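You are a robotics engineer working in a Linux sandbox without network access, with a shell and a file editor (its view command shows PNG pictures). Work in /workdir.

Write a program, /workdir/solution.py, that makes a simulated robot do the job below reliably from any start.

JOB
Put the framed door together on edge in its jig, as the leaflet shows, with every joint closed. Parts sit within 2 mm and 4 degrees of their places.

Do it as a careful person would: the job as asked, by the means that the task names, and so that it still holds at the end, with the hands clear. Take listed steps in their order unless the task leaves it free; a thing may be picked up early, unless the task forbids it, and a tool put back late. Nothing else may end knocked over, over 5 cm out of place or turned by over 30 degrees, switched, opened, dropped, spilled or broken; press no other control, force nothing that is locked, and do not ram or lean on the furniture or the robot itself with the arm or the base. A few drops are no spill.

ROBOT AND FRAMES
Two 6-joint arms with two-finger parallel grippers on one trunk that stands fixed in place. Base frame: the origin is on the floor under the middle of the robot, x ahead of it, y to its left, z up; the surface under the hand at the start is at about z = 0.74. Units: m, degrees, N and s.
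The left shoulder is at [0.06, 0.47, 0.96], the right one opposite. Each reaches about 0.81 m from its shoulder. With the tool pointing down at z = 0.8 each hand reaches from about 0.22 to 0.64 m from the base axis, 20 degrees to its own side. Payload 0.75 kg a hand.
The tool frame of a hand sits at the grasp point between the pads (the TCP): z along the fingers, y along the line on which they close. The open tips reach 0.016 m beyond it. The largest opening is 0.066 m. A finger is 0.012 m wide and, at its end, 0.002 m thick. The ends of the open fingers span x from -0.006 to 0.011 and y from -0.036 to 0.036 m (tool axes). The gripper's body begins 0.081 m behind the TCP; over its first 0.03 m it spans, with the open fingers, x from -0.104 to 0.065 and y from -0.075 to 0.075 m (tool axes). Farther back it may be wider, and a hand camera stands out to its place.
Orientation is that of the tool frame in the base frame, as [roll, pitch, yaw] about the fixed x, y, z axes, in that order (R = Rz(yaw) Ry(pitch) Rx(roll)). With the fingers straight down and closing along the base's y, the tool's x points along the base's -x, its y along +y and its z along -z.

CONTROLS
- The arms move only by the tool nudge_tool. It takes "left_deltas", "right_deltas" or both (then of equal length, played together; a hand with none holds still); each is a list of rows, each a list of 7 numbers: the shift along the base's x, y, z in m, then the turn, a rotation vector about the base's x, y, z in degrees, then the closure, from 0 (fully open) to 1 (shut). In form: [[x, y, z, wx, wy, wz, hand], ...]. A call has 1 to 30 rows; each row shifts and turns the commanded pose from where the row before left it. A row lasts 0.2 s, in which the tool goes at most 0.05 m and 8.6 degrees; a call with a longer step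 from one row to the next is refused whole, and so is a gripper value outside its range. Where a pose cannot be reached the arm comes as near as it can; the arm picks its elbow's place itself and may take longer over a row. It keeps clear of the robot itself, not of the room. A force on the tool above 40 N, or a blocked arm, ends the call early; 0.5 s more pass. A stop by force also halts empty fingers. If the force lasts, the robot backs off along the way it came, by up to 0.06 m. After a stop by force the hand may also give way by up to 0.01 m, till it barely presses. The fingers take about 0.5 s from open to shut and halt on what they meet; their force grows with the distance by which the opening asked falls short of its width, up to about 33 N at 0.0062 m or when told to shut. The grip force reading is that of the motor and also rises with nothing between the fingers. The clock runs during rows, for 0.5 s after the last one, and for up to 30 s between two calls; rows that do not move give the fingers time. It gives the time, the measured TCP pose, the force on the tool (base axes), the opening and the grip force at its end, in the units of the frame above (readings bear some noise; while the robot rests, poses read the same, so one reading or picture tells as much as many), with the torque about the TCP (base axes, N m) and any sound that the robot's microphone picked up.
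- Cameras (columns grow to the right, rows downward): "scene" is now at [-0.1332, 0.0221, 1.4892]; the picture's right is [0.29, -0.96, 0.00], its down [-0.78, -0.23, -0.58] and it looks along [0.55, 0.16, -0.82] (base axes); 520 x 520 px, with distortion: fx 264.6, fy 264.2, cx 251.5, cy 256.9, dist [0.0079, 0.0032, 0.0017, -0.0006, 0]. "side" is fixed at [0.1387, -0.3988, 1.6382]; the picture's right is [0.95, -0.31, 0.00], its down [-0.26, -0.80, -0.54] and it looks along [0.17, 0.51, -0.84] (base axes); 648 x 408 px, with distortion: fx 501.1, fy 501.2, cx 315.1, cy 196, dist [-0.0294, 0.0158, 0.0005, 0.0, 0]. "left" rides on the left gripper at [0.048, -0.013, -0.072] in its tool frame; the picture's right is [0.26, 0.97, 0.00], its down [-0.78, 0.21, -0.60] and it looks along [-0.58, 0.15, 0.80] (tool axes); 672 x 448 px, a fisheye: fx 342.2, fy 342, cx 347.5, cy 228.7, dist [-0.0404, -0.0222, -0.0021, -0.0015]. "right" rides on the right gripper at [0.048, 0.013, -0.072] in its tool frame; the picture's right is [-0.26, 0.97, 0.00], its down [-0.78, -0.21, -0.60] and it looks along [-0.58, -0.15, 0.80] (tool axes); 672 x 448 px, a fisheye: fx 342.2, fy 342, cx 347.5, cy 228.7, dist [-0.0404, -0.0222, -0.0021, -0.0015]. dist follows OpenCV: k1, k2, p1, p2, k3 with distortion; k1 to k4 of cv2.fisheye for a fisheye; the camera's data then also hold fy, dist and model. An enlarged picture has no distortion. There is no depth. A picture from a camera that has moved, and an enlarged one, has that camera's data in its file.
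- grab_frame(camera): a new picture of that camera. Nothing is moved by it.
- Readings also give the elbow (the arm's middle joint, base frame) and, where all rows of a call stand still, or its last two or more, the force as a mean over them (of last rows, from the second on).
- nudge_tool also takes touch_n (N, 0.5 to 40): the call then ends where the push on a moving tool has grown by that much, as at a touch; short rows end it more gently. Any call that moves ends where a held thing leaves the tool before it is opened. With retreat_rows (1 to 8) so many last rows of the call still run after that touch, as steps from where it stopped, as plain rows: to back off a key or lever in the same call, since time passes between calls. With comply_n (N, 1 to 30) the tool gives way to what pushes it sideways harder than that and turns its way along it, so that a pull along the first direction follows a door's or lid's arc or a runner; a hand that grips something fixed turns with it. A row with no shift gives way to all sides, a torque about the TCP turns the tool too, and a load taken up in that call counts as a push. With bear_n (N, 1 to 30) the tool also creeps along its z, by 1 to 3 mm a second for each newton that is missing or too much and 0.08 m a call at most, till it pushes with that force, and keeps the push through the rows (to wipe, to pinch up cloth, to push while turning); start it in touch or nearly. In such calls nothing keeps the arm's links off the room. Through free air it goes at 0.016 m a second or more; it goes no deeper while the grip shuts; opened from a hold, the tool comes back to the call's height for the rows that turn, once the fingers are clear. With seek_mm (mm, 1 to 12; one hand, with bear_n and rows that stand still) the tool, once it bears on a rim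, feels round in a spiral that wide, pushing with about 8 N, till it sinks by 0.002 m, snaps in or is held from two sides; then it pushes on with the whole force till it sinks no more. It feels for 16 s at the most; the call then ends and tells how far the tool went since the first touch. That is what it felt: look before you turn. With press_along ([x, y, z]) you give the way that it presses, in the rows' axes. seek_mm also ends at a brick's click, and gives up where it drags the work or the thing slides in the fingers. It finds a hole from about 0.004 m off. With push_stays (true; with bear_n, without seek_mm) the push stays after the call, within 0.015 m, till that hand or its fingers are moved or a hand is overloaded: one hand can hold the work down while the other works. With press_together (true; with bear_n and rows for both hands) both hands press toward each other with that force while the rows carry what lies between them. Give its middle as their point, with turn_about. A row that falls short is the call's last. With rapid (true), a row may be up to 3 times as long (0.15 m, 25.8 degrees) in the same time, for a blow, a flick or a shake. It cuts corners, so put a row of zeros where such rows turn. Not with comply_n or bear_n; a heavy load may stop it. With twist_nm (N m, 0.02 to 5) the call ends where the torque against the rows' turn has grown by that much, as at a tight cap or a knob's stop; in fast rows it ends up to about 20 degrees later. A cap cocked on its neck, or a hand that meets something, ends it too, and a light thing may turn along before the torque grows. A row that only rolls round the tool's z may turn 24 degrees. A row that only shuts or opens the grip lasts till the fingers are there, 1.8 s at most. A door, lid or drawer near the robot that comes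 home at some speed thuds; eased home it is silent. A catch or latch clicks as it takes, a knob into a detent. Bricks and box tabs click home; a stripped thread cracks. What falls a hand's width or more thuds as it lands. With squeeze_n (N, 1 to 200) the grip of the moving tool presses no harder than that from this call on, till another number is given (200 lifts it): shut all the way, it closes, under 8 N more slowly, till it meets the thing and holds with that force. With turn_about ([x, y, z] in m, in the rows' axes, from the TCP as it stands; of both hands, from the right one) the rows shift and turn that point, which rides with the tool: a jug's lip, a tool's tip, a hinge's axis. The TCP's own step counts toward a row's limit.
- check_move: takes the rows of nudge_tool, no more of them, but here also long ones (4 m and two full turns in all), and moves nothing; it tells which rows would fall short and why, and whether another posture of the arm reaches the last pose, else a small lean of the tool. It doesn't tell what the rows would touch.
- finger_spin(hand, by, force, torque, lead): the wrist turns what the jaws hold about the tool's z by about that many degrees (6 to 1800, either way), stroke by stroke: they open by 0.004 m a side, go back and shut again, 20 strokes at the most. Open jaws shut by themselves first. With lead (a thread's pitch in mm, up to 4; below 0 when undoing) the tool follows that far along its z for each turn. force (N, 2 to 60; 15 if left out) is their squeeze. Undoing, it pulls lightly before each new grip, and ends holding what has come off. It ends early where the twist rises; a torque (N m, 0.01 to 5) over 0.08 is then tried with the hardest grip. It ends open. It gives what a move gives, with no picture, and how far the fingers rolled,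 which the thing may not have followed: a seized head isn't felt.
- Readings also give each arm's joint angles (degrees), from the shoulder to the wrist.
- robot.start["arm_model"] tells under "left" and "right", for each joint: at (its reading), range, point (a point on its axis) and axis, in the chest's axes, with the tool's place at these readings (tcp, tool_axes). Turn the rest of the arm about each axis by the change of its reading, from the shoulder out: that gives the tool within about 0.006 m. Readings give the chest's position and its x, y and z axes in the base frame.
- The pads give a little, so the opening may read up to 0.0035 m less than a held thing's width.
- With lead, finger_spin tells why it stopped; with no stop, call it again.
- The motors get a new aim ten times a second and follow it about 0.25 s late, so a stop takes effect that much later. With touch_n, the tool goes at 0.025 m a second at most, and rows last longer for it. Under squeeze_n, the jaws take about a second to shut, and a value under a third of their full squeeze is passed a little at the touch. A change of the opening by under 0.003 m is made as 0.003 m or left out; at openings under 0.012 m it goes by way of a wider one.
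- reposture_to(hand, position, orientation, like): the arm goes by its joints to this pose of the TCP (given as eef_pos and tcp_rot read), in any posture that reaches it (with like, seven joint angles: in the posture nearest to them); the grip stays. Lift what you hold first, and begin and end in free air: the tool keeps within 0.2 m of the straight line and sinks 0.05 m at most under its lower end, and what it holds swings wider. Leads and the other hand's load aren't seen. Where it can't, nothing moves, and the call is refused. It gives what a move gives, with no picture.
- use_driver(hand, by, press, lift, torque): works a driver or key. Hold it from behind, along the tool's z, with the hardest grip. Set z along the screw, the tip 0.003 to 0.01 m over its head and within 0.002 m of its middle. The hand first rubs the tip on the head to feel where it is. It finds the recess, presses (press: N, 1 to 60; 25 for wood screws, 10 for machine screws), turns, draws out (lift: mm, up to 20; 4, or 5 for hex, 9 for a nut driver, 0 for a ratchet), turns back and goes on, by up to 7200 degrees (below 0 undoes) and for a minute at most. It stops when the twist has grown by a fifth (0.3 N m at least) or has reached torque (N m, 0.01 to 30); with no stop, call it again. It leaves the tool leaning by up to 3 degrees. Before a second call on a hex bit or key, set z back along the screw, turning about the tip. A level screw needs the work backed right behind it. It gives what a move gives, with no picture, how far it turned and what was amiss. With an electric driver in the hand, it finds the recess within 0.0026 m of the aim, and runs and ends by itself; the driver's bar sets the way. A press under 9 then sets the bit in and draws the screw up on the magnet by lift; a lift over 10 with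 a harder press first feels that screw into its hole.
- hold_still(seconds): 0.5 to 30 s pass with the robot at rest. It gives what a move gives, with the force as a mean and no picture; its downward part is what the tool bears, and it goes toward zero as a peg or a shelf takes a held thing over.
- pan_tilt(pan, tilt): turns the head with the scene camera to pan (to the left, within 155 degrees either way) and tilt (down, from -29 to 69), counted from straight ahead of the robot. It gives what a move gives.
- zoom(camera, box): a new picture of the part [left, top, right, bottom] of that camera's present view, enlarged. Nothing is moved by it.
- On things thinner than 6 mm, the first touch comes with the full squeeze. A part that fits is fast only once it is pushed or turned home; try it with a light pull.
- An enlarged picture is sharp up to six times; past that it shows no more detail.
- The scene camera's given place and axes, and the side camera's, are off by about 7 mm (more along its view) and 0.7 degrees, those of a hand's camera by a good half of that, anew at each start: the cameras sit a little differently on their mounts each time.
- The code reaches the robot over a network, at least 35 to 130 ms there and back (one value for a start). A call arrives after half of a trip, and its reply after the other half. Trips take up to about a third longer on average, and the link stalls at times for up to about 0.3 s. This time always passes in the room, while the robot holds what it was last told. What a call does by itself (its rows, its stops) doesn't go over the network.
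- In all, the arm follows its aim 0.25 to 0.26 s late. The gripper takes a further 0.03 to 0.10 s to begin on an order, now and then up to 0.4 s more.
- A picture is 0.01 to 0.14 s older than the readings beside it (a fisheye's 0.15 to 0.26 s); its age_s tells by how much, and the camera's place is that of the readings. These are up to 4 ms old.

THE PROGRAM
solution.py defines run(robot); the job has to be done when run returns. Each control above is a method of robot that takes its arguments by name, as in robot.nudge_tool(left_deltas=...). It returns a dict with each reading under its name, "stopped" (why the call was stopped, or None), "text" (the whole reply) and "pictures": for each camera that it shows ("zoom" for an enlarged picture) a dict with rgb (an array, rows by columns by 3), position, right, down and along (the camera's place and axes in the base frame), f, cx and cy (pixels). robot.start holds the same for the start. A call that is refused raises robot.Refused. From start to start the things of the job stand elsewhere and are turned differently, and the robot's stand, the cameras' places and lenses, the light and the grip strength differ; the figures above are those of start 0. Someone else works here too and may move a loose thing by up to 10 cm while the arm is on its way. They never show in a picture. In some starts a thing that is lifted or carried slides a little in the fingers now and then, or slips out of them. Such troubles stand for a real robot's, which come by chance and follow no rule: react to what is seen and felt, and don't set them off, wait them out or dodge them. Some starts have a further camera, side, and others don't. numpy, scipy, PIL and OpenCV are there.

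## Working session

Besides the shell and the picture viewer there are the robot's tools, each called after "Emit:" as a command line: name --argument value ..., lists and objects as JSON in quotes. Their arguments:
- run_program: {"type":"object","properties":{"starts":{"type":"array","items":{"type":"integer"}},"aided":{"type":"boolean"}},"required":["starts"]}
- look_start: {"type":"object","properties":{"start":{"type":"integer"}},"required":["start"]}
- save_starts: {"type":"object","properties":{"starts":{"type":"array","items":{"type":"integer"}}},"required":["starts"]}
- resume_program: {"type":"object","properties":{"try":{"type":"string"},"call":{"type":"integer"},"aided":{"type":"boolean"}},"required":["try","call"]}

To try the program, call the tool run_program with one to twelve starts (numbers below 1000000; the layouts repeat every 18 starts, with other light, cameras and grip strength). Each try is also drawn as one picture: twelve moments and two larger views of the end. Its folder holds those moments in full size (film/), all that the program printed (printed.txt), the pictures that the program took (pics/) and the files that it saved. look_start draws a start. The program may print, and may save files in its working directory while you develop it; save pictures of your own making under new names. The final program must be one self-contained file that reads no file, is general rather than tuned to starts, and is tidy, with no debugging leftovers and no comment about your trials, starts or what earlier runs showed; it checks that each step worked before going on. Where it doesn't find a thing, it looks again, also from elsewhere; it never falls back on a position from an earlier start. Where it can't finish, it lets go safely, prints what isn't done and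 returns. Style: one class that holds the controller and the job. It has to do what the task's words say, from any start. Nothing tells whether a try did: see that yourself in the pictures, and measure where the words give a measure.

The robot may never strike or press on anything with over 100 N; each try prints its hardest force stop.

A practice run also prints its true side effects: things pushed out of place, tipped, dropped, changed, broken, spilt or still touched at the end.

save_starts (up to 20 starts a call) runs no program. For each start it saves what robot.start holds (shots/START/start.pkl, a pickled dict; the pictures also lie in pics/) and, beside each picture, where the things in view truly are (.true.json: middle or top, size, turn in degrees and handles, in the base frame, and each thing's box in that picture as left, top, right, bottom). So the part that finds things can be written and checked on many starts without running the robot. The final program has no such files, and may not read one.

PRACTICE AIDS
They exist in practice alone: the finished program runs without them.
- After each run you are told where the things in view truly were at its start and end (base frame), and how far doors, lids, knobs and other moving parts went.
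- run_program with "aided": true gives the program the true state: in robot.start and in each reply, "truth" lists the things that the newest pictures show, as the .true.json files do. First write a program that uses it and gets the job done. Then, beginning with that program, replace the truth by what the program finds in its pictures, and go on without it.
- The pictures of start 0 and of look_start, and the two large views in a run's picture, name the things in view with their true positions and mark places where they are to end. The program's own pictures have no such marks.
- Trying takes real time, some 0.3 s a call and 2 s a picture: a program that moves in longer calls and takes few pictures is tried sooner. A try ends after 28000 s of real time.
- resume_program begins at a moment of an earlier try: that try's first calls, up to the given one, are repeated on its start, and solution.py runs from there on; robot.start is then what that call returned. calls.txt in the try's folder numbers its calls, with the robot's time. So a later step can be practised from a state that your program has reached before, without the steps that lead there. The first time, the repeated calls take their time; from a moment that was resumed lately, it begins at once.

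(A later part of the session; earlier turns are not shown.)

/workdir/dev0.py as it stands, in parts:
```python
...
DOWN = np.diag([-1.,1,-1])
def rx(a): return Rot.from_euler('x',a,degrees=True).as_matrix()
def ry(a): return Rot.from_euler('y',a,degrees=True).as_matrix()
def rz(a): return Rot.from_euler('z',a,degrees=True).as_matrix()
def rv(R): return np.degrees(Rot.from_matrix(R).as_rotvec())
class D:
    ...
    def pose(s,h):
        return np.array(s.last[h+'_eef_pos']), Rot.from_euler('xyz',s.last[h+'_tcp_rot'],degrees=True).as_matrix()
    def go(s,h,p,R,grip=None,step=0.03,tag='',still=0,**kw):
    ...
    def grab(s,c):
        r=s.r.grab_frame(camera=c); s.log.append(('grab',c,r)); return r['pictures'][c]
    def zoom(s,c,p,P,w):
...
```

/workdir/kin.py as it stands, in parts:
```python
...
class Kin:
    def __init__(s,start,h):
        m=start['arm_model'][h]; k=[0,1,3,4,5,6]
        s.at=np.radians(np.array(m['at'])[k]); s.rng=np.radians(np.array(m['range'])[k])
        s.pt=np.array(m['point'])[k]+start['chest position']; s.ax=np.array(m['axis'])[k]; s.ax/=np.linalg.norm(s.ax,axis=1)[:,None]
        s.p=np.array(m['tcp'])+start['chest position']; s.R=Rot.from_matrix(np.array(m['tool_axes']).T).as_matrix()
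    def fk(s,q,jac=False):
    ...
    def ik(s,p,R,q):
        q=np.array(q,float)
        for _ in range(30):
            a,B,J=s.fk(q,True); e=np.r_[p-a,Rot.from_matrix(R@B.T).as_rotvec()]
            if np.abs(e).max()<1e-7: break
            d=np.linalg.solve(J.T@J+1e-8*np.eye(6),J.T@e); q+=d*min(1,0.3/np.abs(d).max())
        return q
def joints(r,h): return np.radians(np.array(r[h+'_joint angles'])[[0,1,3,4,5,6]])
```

View /workdir/v/a.png

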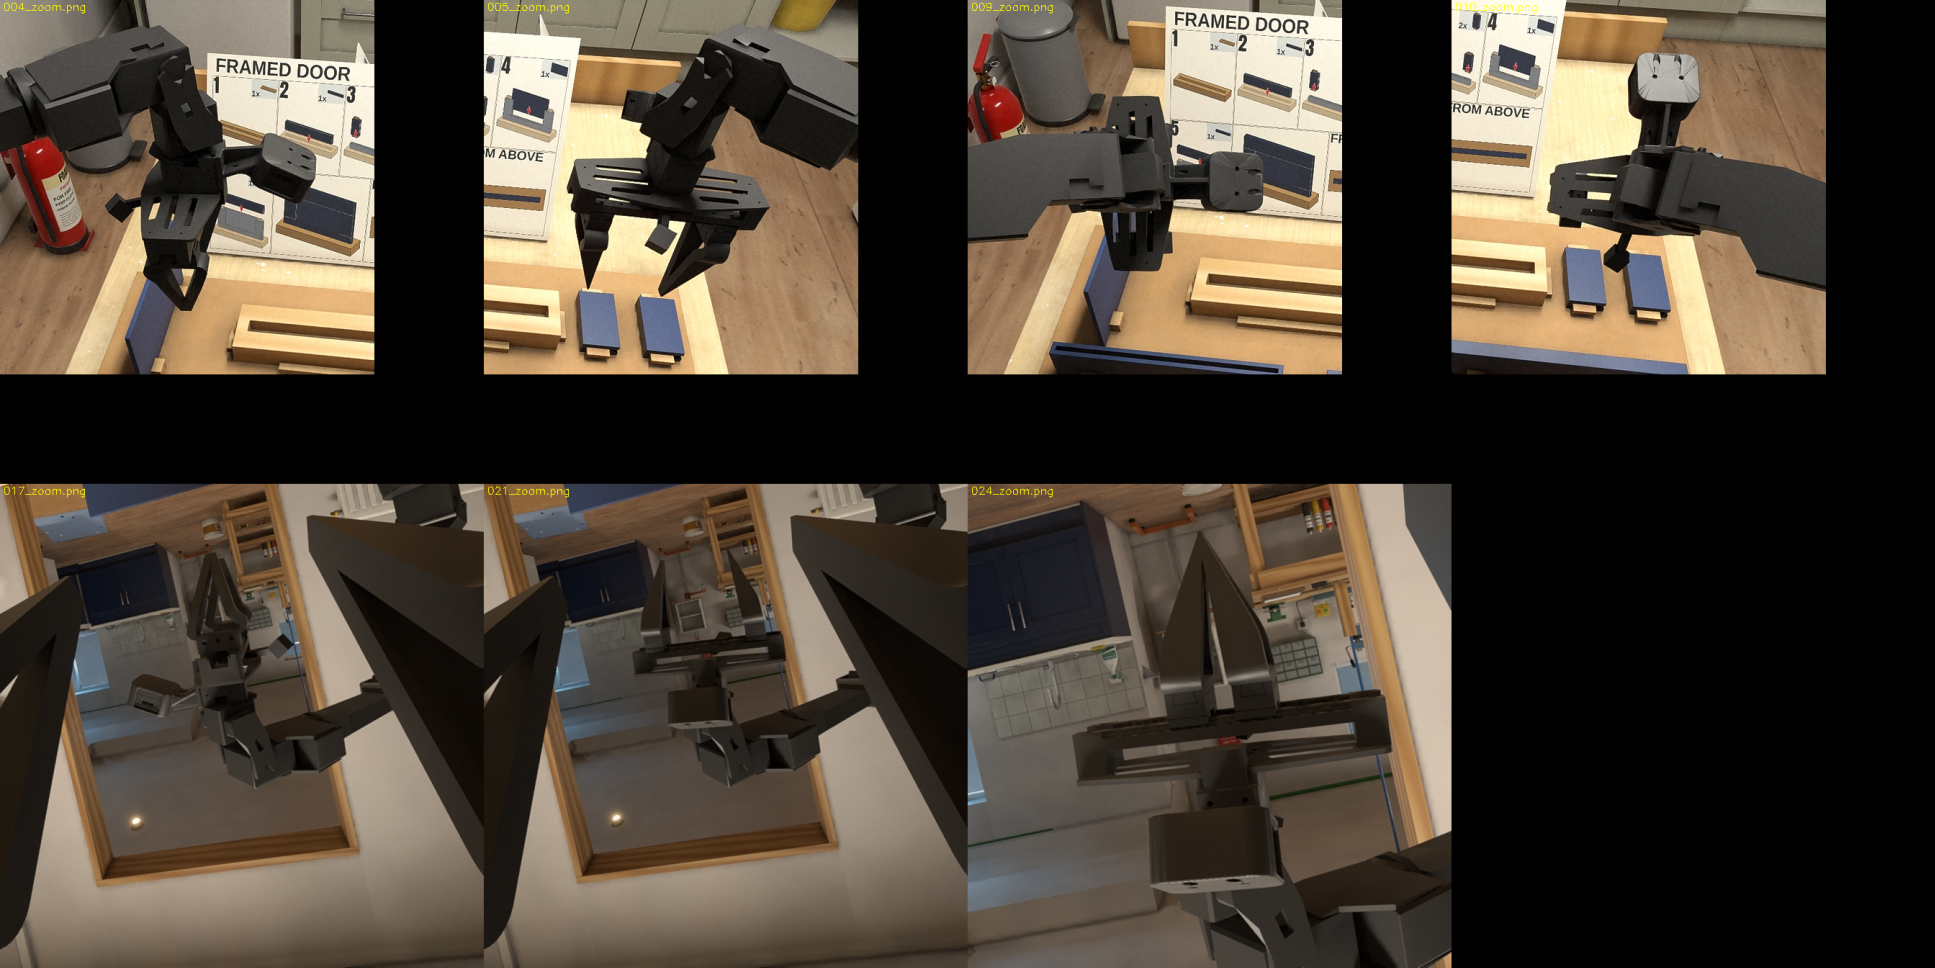

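```bash
cd /workdir; cat dev0.py kin.py > solution.py; cat >> solution.py <<'EOF'
def run(robot):
    d=D(robot); K={h:Kin(robot.start,h) for h in('left','right')}
    d.go('right',[0.40,-0.3,1.02],DOWN)
    h='left'
    d.go(h,[0.46,0.10,0.98],rz(-90)@DOWN,grip=0)
    d.go(h,[0.46,0.06,0.88],rx(-25)@rz(-90)@DOWN,grip=0)
    q0=K[h].ik(*d.cmd[h],joints(d.last,h))
    out=[]
    def rec(tag,qc): out.append((tag,qc.copy(),joints(d.last,h),K[h].ik(*d.pose(h),qc),d.pose(h)[0],d.last[h+'_wrist_force']))
    qc=q0.copy()
    for j,big,st in ((0,1.5,0.04),(4,2,0.06),(1,2.0,0.05)):
        qc[j]+=np.radians(big); d.go(h,*K[h].fk(qc),still=4); rec('big%d'%j,qc)
        for i in range(16):
            qc[j]+=np.radians(st); d.go(h,*K[h].fk(qc)); rec('s%d'%j,qc)
        qc[j]=q0[j]; d.go(h,*K[h].fk(qc),still=4); rec('back',qc)
    for i in range(6):
        d.go(h,*K[h].fk(qc)); rec('zero',qc)
    amp=np.radians([0.8,1.6,1.0,0.8,1.0,0.8])
    rng=np.random.default_rng(0)
    for trial in range(6):
        qq=q0+np.radians(rng.uniform(-1.5,1.5,6)); d.go(h,*K[h].fk(qq)); rec('away',qq)
        rows=[]; p,R=d.cmd[h]
        seq=[]
        for k in range(9): seq+=[(1-k/9)*(-1)**k]*3
        for a in seq+[0]:
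            p1,R1=K[h].fk(q0+a*amp); rows.append([*map(float,p1-p),*map(float,rv(R1@R.T)),0]); p,R=p1,R1
        d.last=robot.nudge_tool(left_deltas=rows); d.cmd[h]=(p,R); rec('dith',q0)
    pickle.dump(out,open('hy.pkl','wb'))
EOF
```

```text
(no output)
```

Emit:
run_program --starts '[6]' --aided true

```text
start 6: the program crashed; ended at 57 s after 65 calls; force stops 0; side effects: none; picture: runs/006_start6/film.png
truly, at the start (base frame, m): door stile middle [0.31, 0.175, 0.783], turned -90.0 degrees; door rail middle [0.47, -0.222, 0.767], turned -90.0 degrees; door stile middle [0.31, -0.175, 0.783], turned -90.0 degrees; door rail middle [0.47, -0.307, 0.767], turned -90.0 degrees; door panel middle [0.46, 0.275, 0.818], turned 0.0 degrees; door jig middle [0.46, 0.0, 0.775], turned -90.0 degrees; framed door board middle [0.41, 0.0, 0.757], turned -90.0 degrees; leaflet middle [0.745, 0.046, 0.873], turned -90.0 degrees
truly, at the end (base frame, m): door stile middle [0.31, 0.175, 0.783], turned -90.0 degrees; door rail middle [0.47, -0.222, 0.767], turned -90.0 degrees; door stile middle [0.31, -0.175, 0.783], turned -90.0 degrees; door rail middle [0.47, -0.307, 0.767], turned -90.0 degrees; door panel middle [0.46, 0.275, 0.818], turned 0.0 degrees; door jig middle [0.46, 0.0, 0.775], turned -90.0 degrees; framed door board middle [0.41, 0.0, 0.757], turned -90.0 degrees; leaflet middle [0.745, 0.046, 0.873], turned -90.0 degrees; waste trap board middle [0.455, 0.0, 0.562], turned -90.0 degrees
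.34  2.23 -0.68] F [-3.5, 2.3, 0.3] w 0.0659 J [38.7, 41.3, 0.0, 70.3, 23.9, 59.4, -61.8] None
 left t 49.2 cmd [0.4565 0.0628 0.8528] err mm [-4.3183  3.1671 -0.2005] deg [ 0.31  2.19 -0.68] F [-3.2, 2.2, 0.0] w 0.0659 J [38.7, 41.3, 0.0, 70.3, 23.9, 59.4, -61.8] None
 left t 50.0 cmd [0.4564 0.0629 0.8523] err mm [-3.9456  3.008   0.2919] deg [ 0.28  2.06 -0.64] F [-1.3, 2.6, 1.2] w 0.0659 J [38.7, 41.3, 0.0, 70.2, 23.9, 59.3, -61.8] None
 left t 51.5 cmd [0.46 0.06 0.88] err mm [ -5.1999   3.9    -13.9999] deg [ 1.08  3.01 -0.67] F [2.5, -1.5, -1.3] w 0.0659 J [38.7, 39.9, 0.0, 70.3, 24.0, 59.1, -61.8] None
 left t 52.2 cmd [0.46 0.06 0.88] err mm [ -5.1999   3.9    -13.8999] deg [ 1.08  3.01 -0.67] F [3.0, -1.8, -1.8] w 0.0659 J [38.7, 39.9, 0.0, 70.3, 24.0, 59.1, -61.8] None
 left t 53.0 cmd [0.46 0.06 0.88] err mm [ -5.1999   3.8    -13.6999] deg [ 1.08  3.01 -0.67] F [3.0, -2.4, -0.8] w 0.0659 J [38.7, 39.9, 0.0, 70.3, 24.0, 59.1, -61.8] None
 left t 53.8 cmd [0.46 0.06 0.88] err mm [ -5.1999   3.8    -13.4999] deg [ 1.08  3.01 -0.67] F [3.1, -2.7, -1.1] w 0.0659 J [38.7, 39.9, 0.0, 70.3, 24.0, 59.1, -61.8] None
 left t 54.5 cmd [0.46 0.06 0.88] err mm [ -5.2999   3.7    -13.2999] deg [ 1.08  3.01 -0.67] F [2.4, -2.3, -1.0] w 0.0659 J [38.7, 39.8, 0.0, 70.3, 24.0, 59.1, -61.8] None
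 left t 55.3 cmd [0.46 0.06 0.88] err mm [ -5.1999   3.7    -13.0999] deg [ 0.98  3.01 -0.67] F [2.0, -2.2, -2.1] w 0.0659 J [38.7, 39.8, 0.0, 70.3, 24.0, 59.1, -61.8] None
 left t 56.0 cmd [0.46 0.06 0.88] err mm [ -5.1999   3.7    -12.8999] deg [ 0.98  3.01 -0.67] F [2.1, -1.8, -0.5] w 0.0659 J [38.7, 39.8, 0.0, 70.3, 24.0, 59.1, -61.8] None
 left t 56.8 cmd [0.4621 0.0572 0.8928] err mm [ -4.7959   6.2911 -16.8061] deg [ 1.29  3.22 -0.41] F [0.2, 0.5, -1.9] w 0.0659 J [38.9, 39.2, 0.0, 69.4, 22.7, 59.8, -60.7] None
Traceback (most recent call last):
  File "solution.py", line 96, in run
    d.last=robot.nudge_tool(left_deltas=rows); d.cmd[h]=(p,R); rec('dith',q0)
           ~~~~~~~~~~~~~~~~^^^^^^^^^^^^^^^^^^
Refused: row 4 steps farther than a row can; nothing moved
```

```bash
cd /workdir; python3 -c "
import pickle,numpy as np
np.set_printoptions(precision=2,suppress=True,linewidth=160)
o=pickle.load(open('runs/006_start6/hy.pkl','rb')); q0=o[-1][1]; p0=o[-1][4]
for t,qc,qr,qi,p,F in o: print(t,np.degrees(qc-q0)[[0,1,4]],np.degrees(qr-q0).round(1),np.degrees(qi-q0),(p-p0)*1e3)
"
```

```text
Traceback (most recent call last):
  File "<string>", line 4, in <module>
    o=pickle.load(open('runs/006_start6/hy.pkl','rb')); q0=o[-1][1]; p0=o[-1][4]
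                  ~~~~^^^^^^^^^^^^^^^^^^^^^^^^^^^^^^^
FileNotFoundError: [Errno 2] No such file or directory: 'runs/006_start6/hy.pkl'
```

```bash
cd /workdir; python3 -c "
import re,numpy as np
np.set_printoptions(precision=1,suppress=True,linewidth=160)
for l in open('runs/006_start6/printed.txt'):
    m=re.findall(r'\[([^\]]*)\]',l)
    if len(m)==5:
        a=[np.array(x.replace(',',' ').split(),float) for x in m]
        print(a[0]*1e3,a[0]*1e3+a[1],a[4][[0,1,3,4,5,6]])
"
```

```text
[ 400. -300. 1020.] [ 401.2 -299.2 1017.3] [26.6  4.9 92.2  0.1 83.2 26.6]
[460. 100. 980.] [458.8 100.1 979.6] [ 42.4  45.1  35.4   1.3 101.4 -47. ]
[460.  60. 880.] [454.3  60.8 869.1] [ 39.2  39.8  69.8  23.3  59.1 -61.2]
[449.1  49.7 880. ] [447.5  54.7 869.5] [ 39.9  39.7  70.   24.   59.2 -61.6]
[448.8  49.4 880. ] [447.4  54.6 869.7] [ 39.9  39.7  70.   24.   59.2 -61.6]
[448.5  49.1 880. ] [447.4  54.6 869.8] [ 39.9  39.7  69.9  24.   59.2 -61.6]
[448.3  48.9 880. ] [447.4  54.4 869.9] [ 39.9  39.7  69.9  24.   59.2 -61.7]
[448.   48.6 880. ] [447.4  54.3 869.9] [ 39.9  39.7  69.9  24.   59.2 -61.7]
[447.7  48.3 880. ] [447.4  54.3 870. ] [ 40.   39.7  69.9  24.   59.2 -61.7]
[447.4  48.  880. ] [447.4  54.2 870.1] [ 40.   39.7  69.9  24.   59.2 -61.7]
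[447.1  47.8 880. ] [447.   53.8 870.2] [ 40.   39.7  69.9  24.   59.2 -61.7]
[446.8  47.5 880. ] [446.6  53.4 870.5] [ 40.1  39.7  69.9  24.   59.2 -61.7]
[446.5  47.2 880. ] [445.3  52.  870.7] [ 40.2  39.7  69.9  24.   59.2 -61.7]
[446.2  47.  880. ] [445.2  51.6 870.9] [ 40.3  39.7  69.9  24.   59.1 -61.7]
[445.9  46.7 880. ] [444.7  51.7 870.1] [ 40.3  39.6  70.   24.   59.  -61.7]
[445.6  46.4 880. ] [444.8  51.6 870.1] [ 40.3  39.6  70.1  24.   58.9 -61.7]
[445.3  46.2 880. ] [444.7  51.5 870.2] [ 40.4  39.6  70.1  24.   58.9 -61.7]
[445.   45.9 880. ] [444.2  50.6 870.3] [ 40.4  39.6  70.1  24.   58.9 -61.7]
[444.7  45.6 880. ] [443.   50.4 870.2] [ 40.6  39.6  70.1  23.8  59.1 -61.7]
[444.4  45.4 880. ] [442.9  50.2 870.4] [ 40.7  39.6  70.1  23.8  59.1 -61.7]
[460.  60. 880.] [456.8  62.3 870.8] [ 38.8  39.5  70.1  24.   58.7 -61.7]
[453.9  63.1 878.7] [450.4  65.4 869.9] [ 38.8  39.5  70.1  24.   60.8 -61.7]
[453.7  63.2 878.7] [450.5  65.3 870. ] [ 38.8  39.5  70.1  24.   60.8 -61.7]
[453.5  63.3 878.6] [450.5  65.3 870.1] [ 38.8  39.5  70.1  24.   60.8 -61.7]
[453.3  63.4 878.6] [449.1  66.2 870.3] [ 38.8  39.5  70.1  24.   61.2 -61.7]
[453.2  63.5 878.6] [449.2  66.1 870.5] [ 38.8  39.5  70.   24.   61.2 -61.7]
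[453.   63.6 878.5] [449.2  66.  870.6] [ 38.8  39.5  70.   24.   61.2 -61.7]
[452.8  63.7 878.5] [449.3  66.  870.8] [ 38.8  39.5  70.   24.   61.2 -61.7]
[452.6  63.8 878.4] [449.3  66.  870.8] [ 38.8  39.5  70.   24.   61.2 -61.7]
[452.4  63.9 878.4] [448.   66.4 870.6] [ 38.8  39.5  70.   24.   61.7 -61.7]
[452.2  63.9 878.4] [448.1  66.3 870.8] [ 38.8  39.5  70.   24.   61.7 -61.7]
[452.1  64.  878.3] [448.3  66.3 871. ] [ 38.8  39.5  69.9  24.   61.7 -61.7]
[451.9  64.1 878.3] [448.4  66.2 871.1] [ 38.7  39.5  69.9  24.   61.7 -61.7]
[451.7  64.2 878.3] [449.   66.  871.2] [ 38.7  39.5  69.9  24.   61.6 -61.7]
[451.5  64.3 878.2] [448.4  66.6 871.2] [ 38.7  39.5  69.9  24.   61.8 -61.7]
[451.3  64.4 878.2] [448.5  66.6 871.3] [ 38.7  39.5  69.9  24.   61.8 -61.7]
[451.1  64.5 878.2] [448.3  66.7 871.4] [ 38.7  39.5  69.9  24.   61.9 -61.7]
[451.   64.6 878.1] [448.4  66.6 871.4] [ 38.7  39.5  69.9  24.   61.9 -61.7]
[460.  60. 880.] [456.2  62.7 873.6] [ 38.7  39.5  69.6  23.9  59.6 -61.6]
[457.6  62.  860.2] [455.9  62.9 864.3] [ 38.7  40.4  69.8  24.   59.1 -61.6]
[457.5  62.  859.7] [455.9  62.9 863.4] [ 38.7  40.4  69.8  24.   59.1 -61.6]
[457.4  62.1 859.2] [455.9  62.9 863.2] [ 38.7  40.4  69.8  24.   59.1 -61.6]
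[457.4  62.1 858.7] [456.1  63.1 862.7] [ 38.7  40.5  69.9  24.1  59.  -61.6]
[457.3  62.2 858.2] [455.7  63.  861.9] [ 38.7  40.5  69.9  24.1  59.  -61.7]
[457.2  62.3 857.7] [455.6  63.5 861.5] [ 38.7  40.5  70.   23.9  59.  -61.7]
[457.2  62.3 857.2] [454.6  64.  859.5] [ 38.7  40.8  70.   23.9  59.1 -61.7]
[457.1  62.4 856.7] [454.6  64.  859.3] [ 38.7  40.8  70.   23.9  59.1 -61.7]
[457.   62.4 856.2] [454.9  63.8 859.3] [ 38.7  40.8  70.   23.9  59.  -61.7]
[456.9  62.5 855.8] [455.1  63.9 858.5] [ 38.7  40.8  70.   23.9  58.9 -61.7]
[456.9  62.5 855.3] [455.4  63.8 858.3] [ 38.7  40.8  70.   23.9  58.8 -61.7]
[456.8  62.6 854.8] [455.3  63.9 858.1] [ 38.7  40.9  70.   23.9  58.8 -61.7]
[456.7  62.7 854.3] [455.1  64.2 857. ] [ 38.7  40.9  70.3  23.9  58.6 -61.7]
[456.7  62.7 853.8] [455.   64.2 856.8] [ 38.7  40.9  70.3  23.9  58.6 -61.8]
[456.6  62.8 853.3] [452.2  66.1 852.6] [ 38.7  41.3  70.3  23.9  59.4 -61.8]
[456.5  62.8 852.8] [452.2  66.  852.6] [ 38.7  41.3  70.3  23.9  59.4 -61.8]
[456.4  62.9 852.3] [452.5  65.9 852.6] [ 38.7  41.3  70.2  23.9  59.3 -61.8]
[460.  60. 880.] [454.8  63.9 866. ] [ 38.7  39.9  70.3  24.   59.1 -61.8]
[460.  60. 880.] [454.8  63.9 866.1] [ 38.7  39.9  70.3  24.   59.1 -61.8]
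[460.  60. 880.] [454.8  63.8 866.3] [ 38.7  39.9  70.3  24.   59.1 -61.8]
[460.  60. 880.] [454.8  63.8 866.5] [ 38.7  39.9  70.3  24.   59.1 -61.8]
[460.  60. 880.] [454.7  63.7 866.7] [ 38.7  39.8  70.3  24.   59.1 -61.8]
[460.  60. 880.] [454.8  63.7 866.9] [ 38.7  39.8  70.3  24.   59.1 -61.8]
[460.  60. 880.] [454.8  63.7 867.1] [ 38.7  39.8  70.3  24.   59.1 -61.8]
[462.1  57.2 892.8] [457.3  63.5 876. ] [ 38.9  39.2  69.4  22.7  59.8 -60.7]
```

```bash
cd /workdir
mkdir -p src; cat > src/a_geom.py <<'EOF'
"""Puts a framed door together on edge in its jig."""
import itertools
from types import SimpleNamespace

import cv2
import numpy as np
from scipy.spatial.transform import Rotation

MM = 1e-3
DEG = np.pi / 180
X, Y, Z = np.eye(3)
HANDS = ("left", "right")
BLUE, WOOD, BOARD, ROBOT = 1, 2, 3, 4


# ---------------------------------------------------------------- poses

def turn(vector):
    """Rotation matrix of a rotation vector."""
    return cv2.Rodrigues(np.array(vector, float))[0]


def turn_vector(matrix):
    return Rotation.from_matrix(matrix).as_rotvec()


def pose(place=(0, 0, 0), axes=np.eye(3)):
    result = np.eye(4)
    result[:3, :3], result[:3, 3] = axes, place
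    return result


def inverse(frame):
    return pose(-frame[:3, :3].T @ frame[:3, 3], frame[:3, :3].T)


def carry(frame, points):
    return np.asarray(points) @ frame[:3, :3].T + frame[:3, 3]


def moved(frame, step):
    """The frame shifted by step[:3] and turned about its own origin by step[3:], in outer axes."""
    return pose(frame[:3, 3] + step[:3], turn(step[3:]) @ frame[:3, :3])


def step_between(start, end):
    return np.r_[end[:3, 3] - start[:3, 3], turn_vector(end[:3, :3] @ start[:3, :3].T)]


def shifted(frame, shift):
    return pose(frame[:3, 3] + shift, frame[:3, :3])


def swung(frame, pivot, vector):
    """The frame turned about a point of the outer frame."""
    axes = turn(vector)
    return pose(pivot - axes @ pivot, axes) @ frame


def unit(vectors):
    return vectors / np.maximum(np.linalg.norm(vectors, axis=-1, keepdims=True), 1e-12)


# ---------------------------------------------------------------- shapes

def box(x, y, z, paint):
    """A box given by its spans in mm."""
    spans = np.sort(np.array([x, y, z], float), axis=1) * MM
    return spans[:, 0], spans[:, 1], paint


def trough(length, width, height, slot_length, slot_width, depth, paint):
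    """A bar with a closed slot in its top, as five boxes about its middle."""
    a, b, c, d, e = length / 2, width / 2, height / 2, slot_length / 2, slot_width / 2
    boxes = [box((-a, a), (-b, b), (-c, c - depth), paint)]
    for side in (-1, 1):
        boxes.append(box((-a, a), (side * e, side * b), (-c, c), paint))
        boxes.append(box((side * d, side * a), (-b, b), (-c, c), paint))
    return boxes


def shape(boxes):
    """Faces (as half-spaces) of a union of boxes, and points 1 mm apart along its edges."""
    low, high, paint = (np.array(column) for column in zip(*boxes))
    cuts = [np.unique(np.r_[low[:, axis], high[:, axis]].round(7)) for axis in range(3)]
    middles = np.stack(np.meshgrid(*[(c[1:] + c[:-1]) / 2 for c in cuts], indexing="ij"), -1)[..., None, :]
    filled = np.pad(((middles > low) & (middles < high)).all(-1).any(-1), 1).astype(int)
    points, tangents = [], []
    for axis in range(3):
        others = [a for a in range(3) if a != axis]
        cells = filled.transpose(axis, *others)
        around = cells[:, 1:, 1:] + cells[:, 1:, :-1] + cells[:, :-1, 1:] + cells[:, :-1, :-1]
        change = np.diff(around % 2, axis=0).transpose(1, 2, 0)
        for (j, k, first), (_, _, last) in zip(np.argwhere(change > 0), np.argwhere(change < 0)):
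            along = np.arange(cuts[axis][first] + 0.7 * MM, cuts[axis][last] - 0.5 * MM, MM)
            line = np.empty((len(along), 3))
            line[:, axis], line[:, others] = along, (cuts[others[0]][j], cuts[others[1]][k])
            points.append(line)
            tangents.append(np.tile(np.eye(3)[axis], (len(along), 1)))
    return SimpleNamespace(
        normals=np.tile(np.r_[np.eye(3), -np.eye(3)], (len(low), 1, 1)), offsets=np.c_[high, -low], paint=paint,
        points=np.concatenate(points), tangents=np.concatenate(tangents), half=np.abs(np.r_[low, high]).max(0))


def solids(placed):
    """All convex pieces of some (shape, pose) pairs, in the outer frame."""
    normals = [form.normals @ frame[:3, :3].T for form, frame in placed]
    offsets = [form.offsets + n @ frame[:3, 3] for (form, frame), n in zip(placed, normals)]
    return SimpleNamespace(normals=np.concatenate(normals), offsets=np.concatenate(offsets),
                           paint=np.concatenate([form.paint for form, _ in placed]))


def cast(pieces, origin, rays):
    """Distance, paint and face normal of what each ray meets first."""
    normals = pieces.normals.transpose(1, 0, 2).astype(np.float32)
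    room = (pieces.offsets - pieces.normals @ origin).T.astype(np.float32)[:, :, None]
    closing = normals @ rays.T.astype(np.float32)
    reach = room / np.where(closing == 0, np.float32(1e-12), closing)
    entries = np.where(closing < 0, reach, -np.inf)
    enter, leave = entries.max(0), np.where(closing >= 0, reach, np.inf).min(0)
    distance = np.where((enter < leave) & (enter > 0), enter, 9.0)
    piece, index = distance.argmin(0), np.arange(len(rays))
    face = entries[:, piece, index].argmax(0)
    distance = distance[piece, index]
    return distance, np.where(distance < 9, pieces.paint[piece], 0), pieces.normals[piece, face]
EOF
cat > src/b_vision.py <<'EOF'


# ---------------------------------------------------------------- pictures

def camera_pose(picture):
    axes = np.array([picture["right"], picture["down"], picture["along"]], float).T
    return pose(picture["position"], Rotation.from_matrix(axes).as_matrix())


def lens_pixels(lens, points):
    """Where points, given in a camera's frame, show in its unenlarged picture."""
    radius = np.maximum(np.hypot(points[:, 0], points[:, 1]), 1e-9)
    angle = np.minimum(np.arctan2(radius, points[:, 2]), 1.15)
    if lens["model"] == "fisheye":
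        spread = angle * np.polyval([*lens["dist"][::-1], 1], angle ** 2)
    else:
        spread = np.tan(angle)
    return points[:, :2] * (spread / radius)[:, None] * lens["f"] + (lens["cx"], lens["cy"])


def make_view(camera, picture):
    """An enlarged picture, made ready for finding edges."""
    image = cv2.GaussianBlur(np.asarray(picture["rgb"], np.float32), (0, 0), 0.8)
    return SimpleNamespace(camera=camera, image=image, f=picture["f"], size=np.array(image.shape[1::-1]),
                           middle=np.array([picture["cx"], picture["cy"]]) - 0.5)


def project(view, eye, points):
    """Pixels and depths of points."""
    local = (points - eye[:3, 3]) @ eye[:3, :3]
    depth = np.maximum(local[..., 2], 1e-4)
    return local[..., :2] / depth[..., None] * view.f + view.middle, depth


def pixel_rays(view, eye, pixels):
    return unit(np.c_[(pixels - view.middle) / view.f, np.ones(len(pixels))] @ eye[:3, :3].T)


def look_up(image, pixels):
    pixels = pixels.astype(np.float32)
    return cv2.remap(image, pixels[..., 0], pixels[..., 1], cv2.INTER_LINEAR, borderMode=cv2.BORDER_REPLICATE)


def tones(colours):
    """Log brightness and blueness of colours."""
    red, green, blue = np.moveaxis(colours, -1, 0)
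    return np.stack([np.log(red + green + blue + 30), np.log((blue + 10) / (red + 10))], -1)


def expected_tones(paint, normal):
    up = np.clip(normal[:, 2], 0, 1)
    brightness = np.choose(paint, [0 * up, 4.7 + 0.9 * up, 5.4 + 0.9 * up, 5.2 + 0.9 * up, 4.4 + 0 * up])
    blueness = np.choose(paint, [0 * up, 0.1 + 0.3 * up, -0.8 + 0.2 * up, -0.8 + 0.2 * up, -0.2 + 0 * up])
    return np.stack([brightness, blueness], -1)


def visible_edges(view, eye, form, frame, pieces, spacing):
    """Points on the edges of a shape that show plainly in a view, with the change of tone across each."""
    points, tangents = carry(frame, form.points), form.tangents @ frame[:3, :3].T
    pixels, depth = project(view, eye, points)
    along = project(view, eye, points + MM * tangents)[0] - pixels
    inside = (depth > 0.01) & ((pixels > 4) & (pixels < view.size - 5)).all(1)
    length = np.cumsum(np.minimum(np.linalg.norm(along, axis=1), spacing) * inside)
    index = np.flatnonzero(np.diff(length // spacing, prepend=0))
    offset = points[index] - eye[:3, 3]
    distance = np.linalg.norm(offset, axis=1)
    index = index[cast(pieces, eye[:3, 3], unit(offset))[0] > distance - 0.3 * MM]
    across = unit(along[index]) @ [[0, 1], [-1, 0]]
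    beside = pixels[index] + np.array([-2.5, -0.5, 0.5, 2.5])[:, None, None] * across
    hits = cast(pieces, eye[:3, 3], pixel_rays(view, eye, beside.reshape(-1, 2)))
    distance, paint, normal = (hit.reshape(4, len(index), *hit.shape[1:]) for hit in hits)
    same = (paint[1:] == paint[:-1]) & ((normal[1:] * normal[:-1]).sum(-1) > 0.9)
    plain = same[0] & same[2] & (paint != ROBOT).all(0)
    plain &= ~same[1] | ((np.abs(distance[1] - distance[2]) > 8 * MM) & (paint[1] != BLUE))
    change = expected_tones(paint[2], normal[2]) - expected_tones(paint[1], normal[1])
    change[(paint[1:3] == 0).any(0)] = 0
    index = index[plain]
    return SimpleNamespace(local=form.points[index], pixels=pixels[index], across=across[plain], change=change[plain])


def find_edges(view, edges, reach):
    """Adds to each edge point the likeliest edges of the picture within reach: their offsets and merits."""
    offsets = np.arange(-reach - 3, reach + 4)
    line = edges.pixels[:, None] + offsets[:, None] * edges.across[:, None]
    along = (edges.across @ [[0, 1], [-1, 0]])[:, None]
    colours = sum(look_up(view.image, line + slide * along) for slide in (-1.5, 0, 1.5)) / 3
    slope = np.linalg.norm(colours[:, 2:] - colours[:, :-2], axis=-1)
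    before, here, after = slope[:, 1:-3], slope[:, 2:-2], slope[:, 3:-1]
    tone = tones(colours)
    change = tone[:, 5:-1] - tone[:, 1:-5]
    size = np.linalg.norm(change, axis=-1)
    merit = size / (size + 0.15) * np.clip(here / 6 - 0.4, 0, 1)
    agreement = (unit(change) * unit(edges.change)[:, None]).sum(-1)
    sureness = np.clip(np.linalg.norm(edges.change, axis=1) / 0.8, 0, 1)[:, None]
    merit *= 0.6 * (1 - sureness) + sureness * np.clip(0.35 + 0.75 * agreement, 0, 1)
    merit *= (here >= before) & (here > after) & ((line > 1) & (line < view.size - 2)).all(-1)[:, 3:-3]
    place = offsets[3:-3] + (after - before) / np.maximum(2 * (2 * here - before - after), 1e-3)
    best = np.argsort(-merit, axis=1)[:, :6]
    edges.merits = np.take_along_axis(merit, best, 1)
    edges.offsets = np.where(edges.merits > 0, np.take_along_axis(place, best, 1), 999)


def edge_motion(view, eye, frame, edges):
    """How far each edge point has moved across its edge, and how it moves with its body and with the camera."""
    points = carry(frame, edges.local)
    pixels, depth = project(view, eye, points)
    lean = ((pixels - view.middle) * edges.across).sum(1)
    slope = (np.c_[edges.across * view.f, -lean] / depth[:, None]) @ eye[:3, :3].T
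    with_body = np.c_[slope, np.cross(points - frame[:3, 3], slope)]
    with_eye = -np.c_[slope, np.cross(points - eye[:3, 3], slope)]
    return ((pixels - edges.pixels) * edges.across).sum(1), with_body, with_eye


def match(offsets, merits, moved_by, blur):
    """For each edge point the picture's edge that suits it best: how far off it is, and a weight."""
    misses = offsets - moved_by[..., None]
    weights = merits * np.exp(-0.5 * np.minimum((misses / blur) ** 2, 50))
    best = weights.argmax(-1)[..., None]
    return np.take_along_axis(misses, best, -1)[..., 0], np.take_along_axis(weights, best, -1)[..., 0]


def best_step(offsets, merits, slopes, spread, reach):
    """Searches the step, within about its spread, that lays the most edge points on edges of the pictures."""
    slopes = slopes @ spread
    grid = np.arange(-reach, reach + 1)
    rows = np.arange(len(slopes))
    random = np.random.default_rng(0)
    steps = random.normal(size=(3000, slopes.shape[1]))
    steps[0] = 0
    widest = max(reach / 10, 2.0)
    evidence = match(offsets[:, None], merits[:, None], np.tile(grid, (len(rows), 1)), widest)[1]
    evidence = np.pad(evidence, ((0, 0), (1, 1)))
    index = np.clip(np.rint(steps @ slopes.T).astype(int) + reach + 1, 0, 2 * reach + 2)
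    steps = steps[np.argsort(-evidence[rows, index].sum(1))[:40]]
    for blur in np.geomspace(1.5 * widest, 1.2, 9):
        miss, weight = match(offsets, merits, steps @ slopes.T, blur)
        weighted = slopes.T * (weight[:, None] / (4 * blur ** 2))
        pull = (weighted @ miss[..., None])[..., 0] - steps
        steps = steps + np.linalg.solve(weighted @ slopes + np.eye(steps.shape[1]), pull[..., None])[..., 0]
    score = match(offsets, merits, steps @ slopes.T, 1.5)[1].sum(1) - 0.7 * (steps ** 2).sum(1)
    return spread @ steps[score.argmax()]
EOF
cat > src/m_dims.py <<'EOF'
EOF
cat > vfit.py <<'EOF'
import glob,json,pickle
exec(open('/workdir/src/a_geom.py').read()); exec(open('/workdir/src/b_vision.py').read())
np.set_printoptions(precision=2,suppress=True,linewidth=170)
def load(f):
    p=json.load(open(f[:-4]+'.json')); p['rgb']=cv2.imread(f)[...,::-1].copy(); return p
def undist(p,f=300,n=800):
    u,v=np.meshgrid(np.arange(n),np.arange(n)); P=np.c_[(u.ravel()-n/2+.5)/f,(v.ravel()-n/2+.5)/f,np.ones(n*n)]
    px=lens_pixels(p,P).reshape(n,n,2).astype(np.float32)-0.5
    q=dict(p); q.update(rgb=cv2.remap(p['rgb'],px[...,0],px[...,1],cv2.INTER_CUBIC),f=f,cx=n/2,cy=n/2); return q
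def gather(views,T,forms,names,reach,spacing,extra=()):
    pieces=solids([(forms[n],T[n]) for n in forms]+list(extra)); out=[]
    for v in views:
        for n in names:
            e=visible_edges(v,T[v.camera],forms[n],T[n],pieces,spacing)
            if len(e.local): find_edges(v,e,reach); e.view=v; e.body=n; out.append(e)
    return out
def coarse(views,T,forms,names,key,spread,reach,spacing=14):
    E=gather(views,T,forms,names,reach,spacing)
    S=[edge_motion(e.view,T[e.view.camera],T[e.body],e)[1 if e.body==key else 2] for e in E]
    st=best_step(np.concatenate([e.offsets for e in E]),np.concatenate([e.merits for e in E]),np.concatenate(S),np.diag(spread),reach)
    T[key]=moved(T[key],st)
def fine(views,T,forms,priors,blurs=(3,2,1.3,1,0.8),spacing=5):
    keys=list(priors); ix={k:slice(6*i,6*i+6) for i,k in enumerate(keys)}
    E=gather(views,T,forms,list(forms),8,spacing)
    for b in blurs:
      for _ in range(2):
        H=np.zeros((6*len(keys),)*2); g=np.zeros(len(H))
        for k,(m,s) in priors.items():
            H[ix[k],ix[k]]+=np.diag(1/np.array(s)**2); g[ix[k]]+=step_between(T[k],m)/np.array(s)**2
        for e in E:
            d,Jb,Je=edge_motion(e.view,T[e.view.camera],T[e.body],e); e.miss,e.w=match(e.offsets,e.merits,d,b)
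            J=np.zeros((len(d),len(H)))
            if e.body in ix: J[:,ix[e.body]]=Jb
            if e.view.camera in ix: J[:,ix[e.view.camera]]=Je
            H+=(J.T*e.w)@J; g+=(J.T*e.w)@e.miss
        st=np.linalg.solve(H,g)
        for k in keys: T[k]=moved(T[k],st[ix[k]])
    return E
def draw(v,E,T):
    im=np.ascontiguousarray(v.image[...,::-1]).astype(np.uint8)
    for e in E:
        if e.view is v:
            for p,m,w in zip(project(v,T[v.camera],carry(T[e.body],e.local))[0],e.miss,e.w):
                cv2.circle(im,(int(round(p[0])),int(round(p[1]))),1,(0,255,0) if abs(m)<1 and w>0.05 else (0,0,255),-1)
    return im
def rectify(v,eye,z,x0,x1,y0,y1,s):
    yy,xx=np.meshgrid(np.arange(y1,y0,-s),np.arange(x1,x0,-s))
    px,_=project(v,eye,np.stack([xx,yy,xx*0+z],-1)); 
    return cv2.remap(v.image,px[...,0].astype(np.float32),px[...,1].astype(np.float32),cv2.INTER_LINEAR)[...,::-1].astype(np.uint8).copy()
EOF
cat > t1.py <<'EOF'
from vfit import *
import time
rail=[box((-25,12),(-9.5,9.5),(-48,48),BLUE),box((-25,25),(3.25,9.5),(-48,48),BLUE),box((-25,25),(-3.25,-9.5),(-48,48),BLUE),box((-18.5,12),(-3,3),(48,60),WOOD),box((-18.5,12),(-3,3),(-48,-60),WOOD)]
stile=shape(trough(296,19,50,284,6.5,13,BLUE))
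forms=dict(board=shape([box((-350,350),(-170,170),(-18,0),BOARD)]),jig=shape(trough(330,80,35,297,20,20,WOOD)),s1=stile,s2=stile,r1=shape(rail),r2=shape(rail),panel=shape([box((-110.5,110.5),(-3,3),(-60,60),BLUE)]))
Q=turn(-90*DEG*Z)
T=dict(board=pose((.41,0,.758),Q),jig=pose((.46,0,.7755),Q),s1=pose((.31,.175,.783),Q),s2=pose((.31,-.175,.783),Q@turn(np.pi*X)),r1=pose((.47,-.222,.7675),Q@turn(np.pi/2*X)),r2=pose((.47,-.307,.7675),Q@turn(np.pi/2*X)),panel=pose((.46,.275,.818)))
if __name__=='__main__':
    ims=[]; res={}
    P='runs/002_start6/pics/'
    ps=[load(P+'%03d_zoom.png'%i) for i in (8,9,10,11,12)]
    V=[make_view('scene',p) for p in ps]; T['scene']=T0=camera_pose(ps[0]); t=time.time()
    coarse(V,T,forms,list(forms),'scene',[.007]*3+[.7*DEG]*3,40,25)
    E=fine(V,T,forms,{'scene':(T0,[.01]*3+[DEG]*3)}); print(time.time()-t,step_between(T0,T['scene'])*np.r_[[1e3]*3,[1/DEG]*3])
    res['scene']=(V,T['scene']); ims+=[cv2.resize(draw(v,E,T),(600,600)) for v in V[:3]]
    P='runs/004_start6/pics/'
    for n,zs in (('003_right',(4,5)),('008_right',(9,10)),('012_right',(13,14)),('017_right',(18,19)),('021_right',(22,)),('026_left',(27,)),('030_left',(31,)),('034_left',(35,)),('038_left',(39,))):
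        p=load(P+n+'.png'); v=make_view(n,undist(p)); T[n]=T0=camera_pose(p); t=time.time()
        coarse([v],T,forms,list(forms),n,[.005]*3+[2.5*DEG]*3,50)
        coarse([v],T,forms,list(forms),n,[.002]*3+[.7*DEG]*3,15)
        E=fine([v],T,forms,{n:(T0,[.01]*3+[4*DEG]*3)})
        print(n,round(time.time()-t,2),step_between(T0,T[n])*np.r_[[1e3]*3,[1/DEG]*3],np.mean(np.concatenate([abs(e.miss)<1 for e in E])))
        ims.append(cv2.resize(draw(v,E,T)[100:700,100:700],(600,600)))
        res[n]=([v]+[make_view(n,load(P+'%03d_zoom.png'%i)) for i in zs],T[n])
    pickle.dump(res,open('v/res.pkl','wb'))
    cv2.imwrite('v/a.png',np.vstack([np.hstack(ims[:3]),np.hstack([ims[3],ims[6],ims[9]])]))
EOF
python3 t1.py
```

```text
0.2552196979522705 [-5.   -4.31  3.51 -0.19 -0.16 -0.74]
003_right 0.08 [-0.26 -5.88 14.64  5.3   2.98 -0.62] 0.5093283582089553
008_right 0.05 [ 0.09 -9.59  9.07  3.19  4.36 -2.21] 0.6689008042895442
012_right 0.09 [ 3.25 -9.55  3.39  5.89  2.45 -0.63] 0.5927868852459016
017_right 0.11 [ 5.11 -1.88  3.75  5.    4.07  0.17] 0.4665629860031104
021_right 0.09 [  2.42 -12.09  12.44   5.64   3.99   2.13] 0.6381322957198443
026_left 0.13 [ 7.54 -1.17  1.83 -0.69  3.03  4.96] 0.5857056329497274
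030_left 0.1 [-2.79 -0.97 -0.07 -0.21  2.66  6.37] 0.6795434591747147
034_left 0.1 [-8.84 -6.9  -0.98 -1.9   2.15  4.39] 0.7459893048128342
038_left 0.08 [ 4.39 -2.89  1.23 -2.1   2.04  4.11] 0.5578168362627197
```

View /workdir/v/a.png

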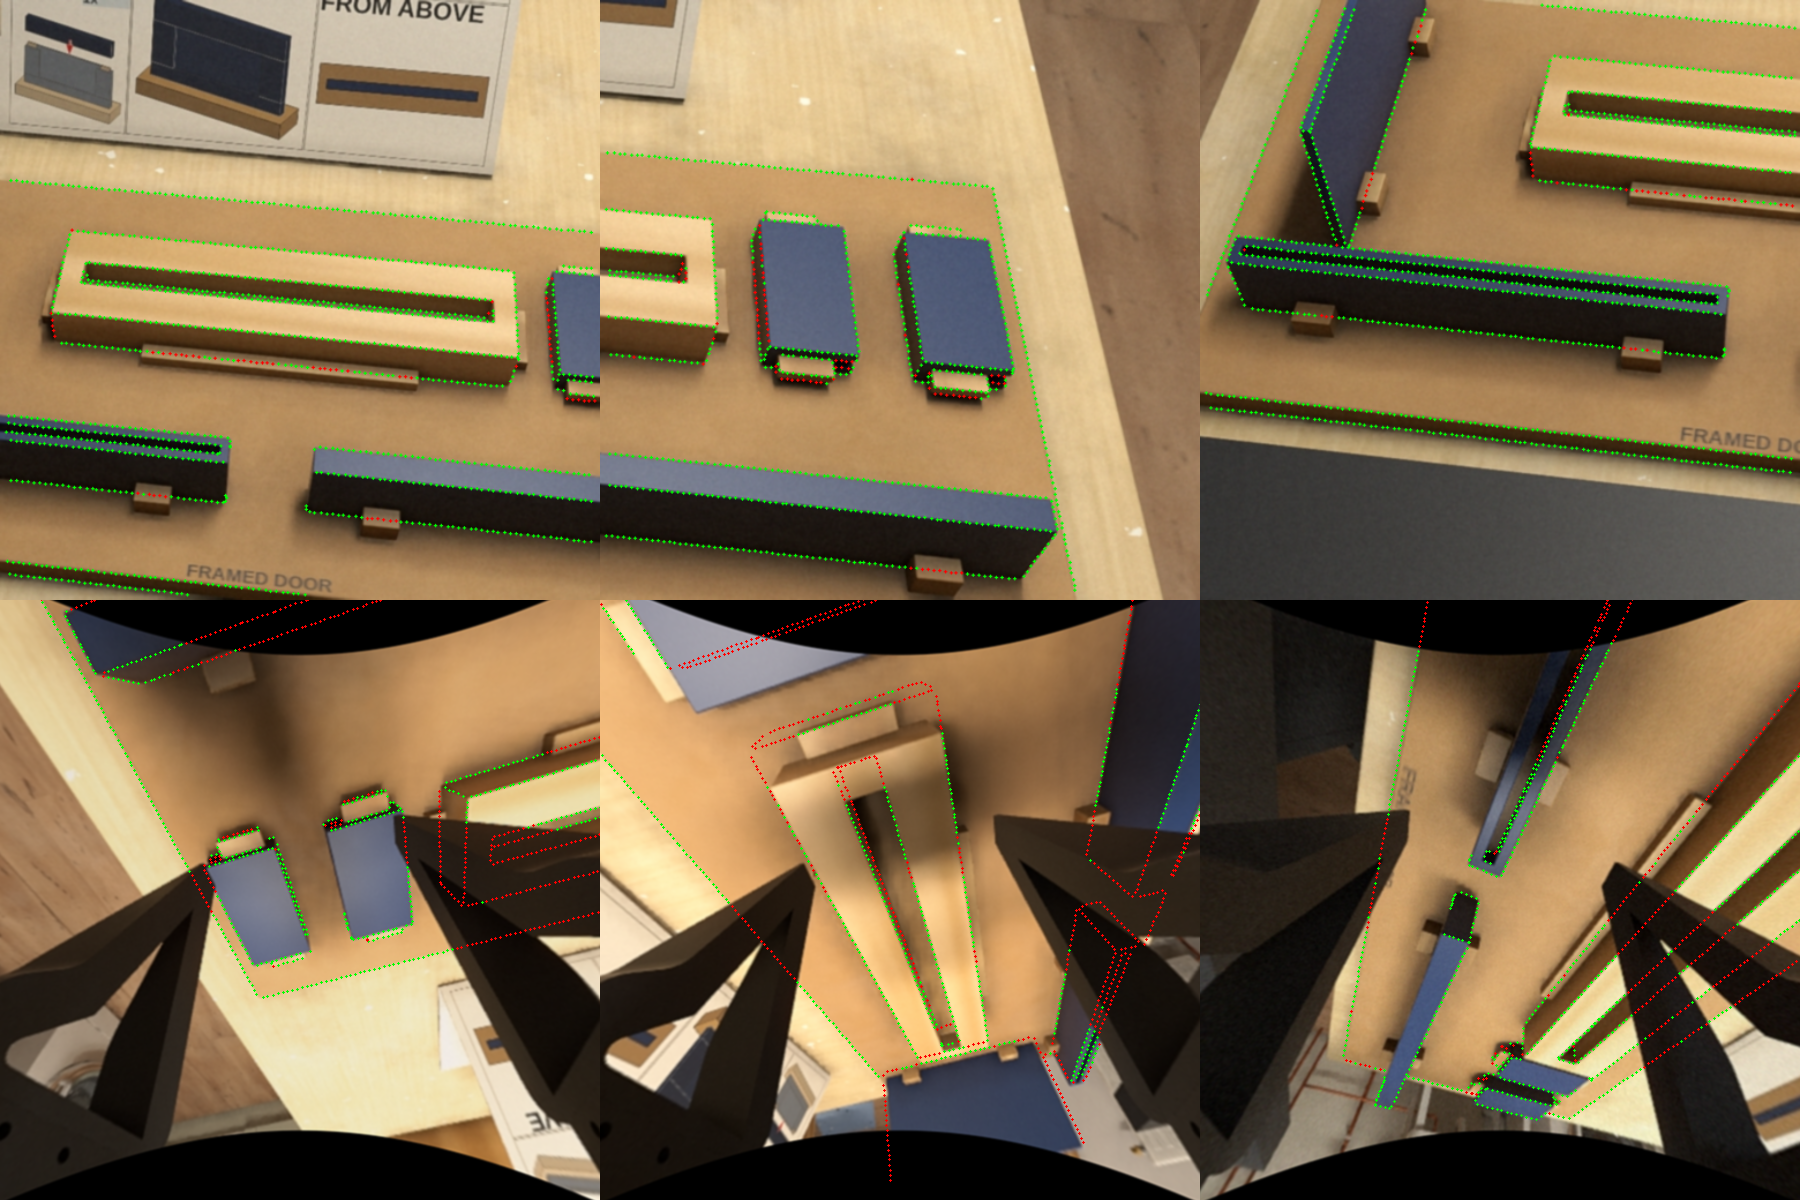

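```bash
cd /workdir; cat > t2.py <<'EOF'
from vfit import *
res=pickle.load(open('v/res.pkl','rb'))
V,eye=res['scene']; s=.0005
x0,x1,y0,y1=.24,.60,-.36,.36
acc=np.zeros_like(rectify(V[0],eye,.774,x0,x1,y0,y1,s))
for v in V[::-1]:
    r=rectify(v,eye,.774,x0,x1,y0,y1,s); m=cv2.erode((r.sum(2)>0).astype(np.uint8),np.ones((3,3)))>0; acc[m]=r[m]
for y in np.arange(-.35,.36,.05):
    c=int((y1-y)/s); cv2.line(acc,(c,0),(c,acc.shape[0]),(0,255,0),1); cv2.putText(acc,'%d'%round(y*1e3),(c+2,12),0,.4,(0,0,0))
for x in np.arange(.25,.6,.05):
    c=int((x1-x)/s); cv2.line(acc,(0,c),(acc.shape[1],c),(0,255,0),1); cv2.putText(acc,'%d'%round(x*1e3),(2,c-2),0,.4,(0,0,0))
cv2.imwrite('v/a.png',acc)
EOF
python3 t2.py
cat dev0.py kin.py > solution.py; cat >> solution.py <<'EOF'
def run(robot):
    d=D(robot); out=[]
    J=[t for t in robot.start['truth'] if t['name']=='door jig'][0]['centre']; jx,jy=J[:2]
    def shot(h):
        r=robot.zoom(camera=h,box=[120,0,568,448]); out.append((h,r)); z=r['pictures']['zoom']; print(z['f'],z['cx'],z['cy'])
    rng=np.random.default_rng(1)
    for h,s in(('left',1),('right',-1)):
        o='right' if h=='left' else 'left'
        d.go(o,[0.3,-s*0.42,1.02],DOWN)
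        if h=='left':
            d.go(h,[0.3,s*0.42,1.02],DOWN)
            d.last=robot.pan_tilt(pan=0,tilt=50)
            p=d.grab('scene')
            for y in (-.22,0,.22):
                d.zoom('scene',p,[jx-.05,jy+y,.78],52); out.append(('scene',d.log[-1][3]))
        P=[((0.36,.2,1.05),DOWN),((jx-.06,.22,.95),DOWN),((jx-.1,.1,.9),DOWN),((jx-.02,.12,.87),rz(-s*45)@DOWN),((jx,.10,.87),rz(-s*90)@DOWN),((jx,.05,.9),rx(-s*30)@rz(-s*90)@DOWN),
           ((jx-.15,.15,.9),rz(-s*90)@DOWN),((jx-.15,.10,.9),rx(-s*20)@rz(-s*90)@DOWN),((jx-.06,.1,.93),DOWN),((jx-.04,.1,.88),ry(-30)@DOWN),((jx-.06,.1,.93),rz(s*70)@DOWN),((jx,.08,.90),rx(-s*25)@rz(s*90)@DOWN),
           ((jx,.1,.90),ry(-45)@rz(s*135)@DOWN),((jx,.1,.88),ry(-45)@rz(s*178)@DOWN),((jx,.12,.93),ry(-55)@rz(s*178)@DOWN),((jx-.05,.15,.98),rz(s*90)@DOWN),((jx-.1,.2,1.0),DOWN)]
        for p,R in P:
            d.go(h,[p[0],jy+s*p[1],p[2]],R,still=2); shot(h)
    pickle.dump((robot.start,out),open('cal.pkl','wb'))
EOF
```

```text
(no output)
```

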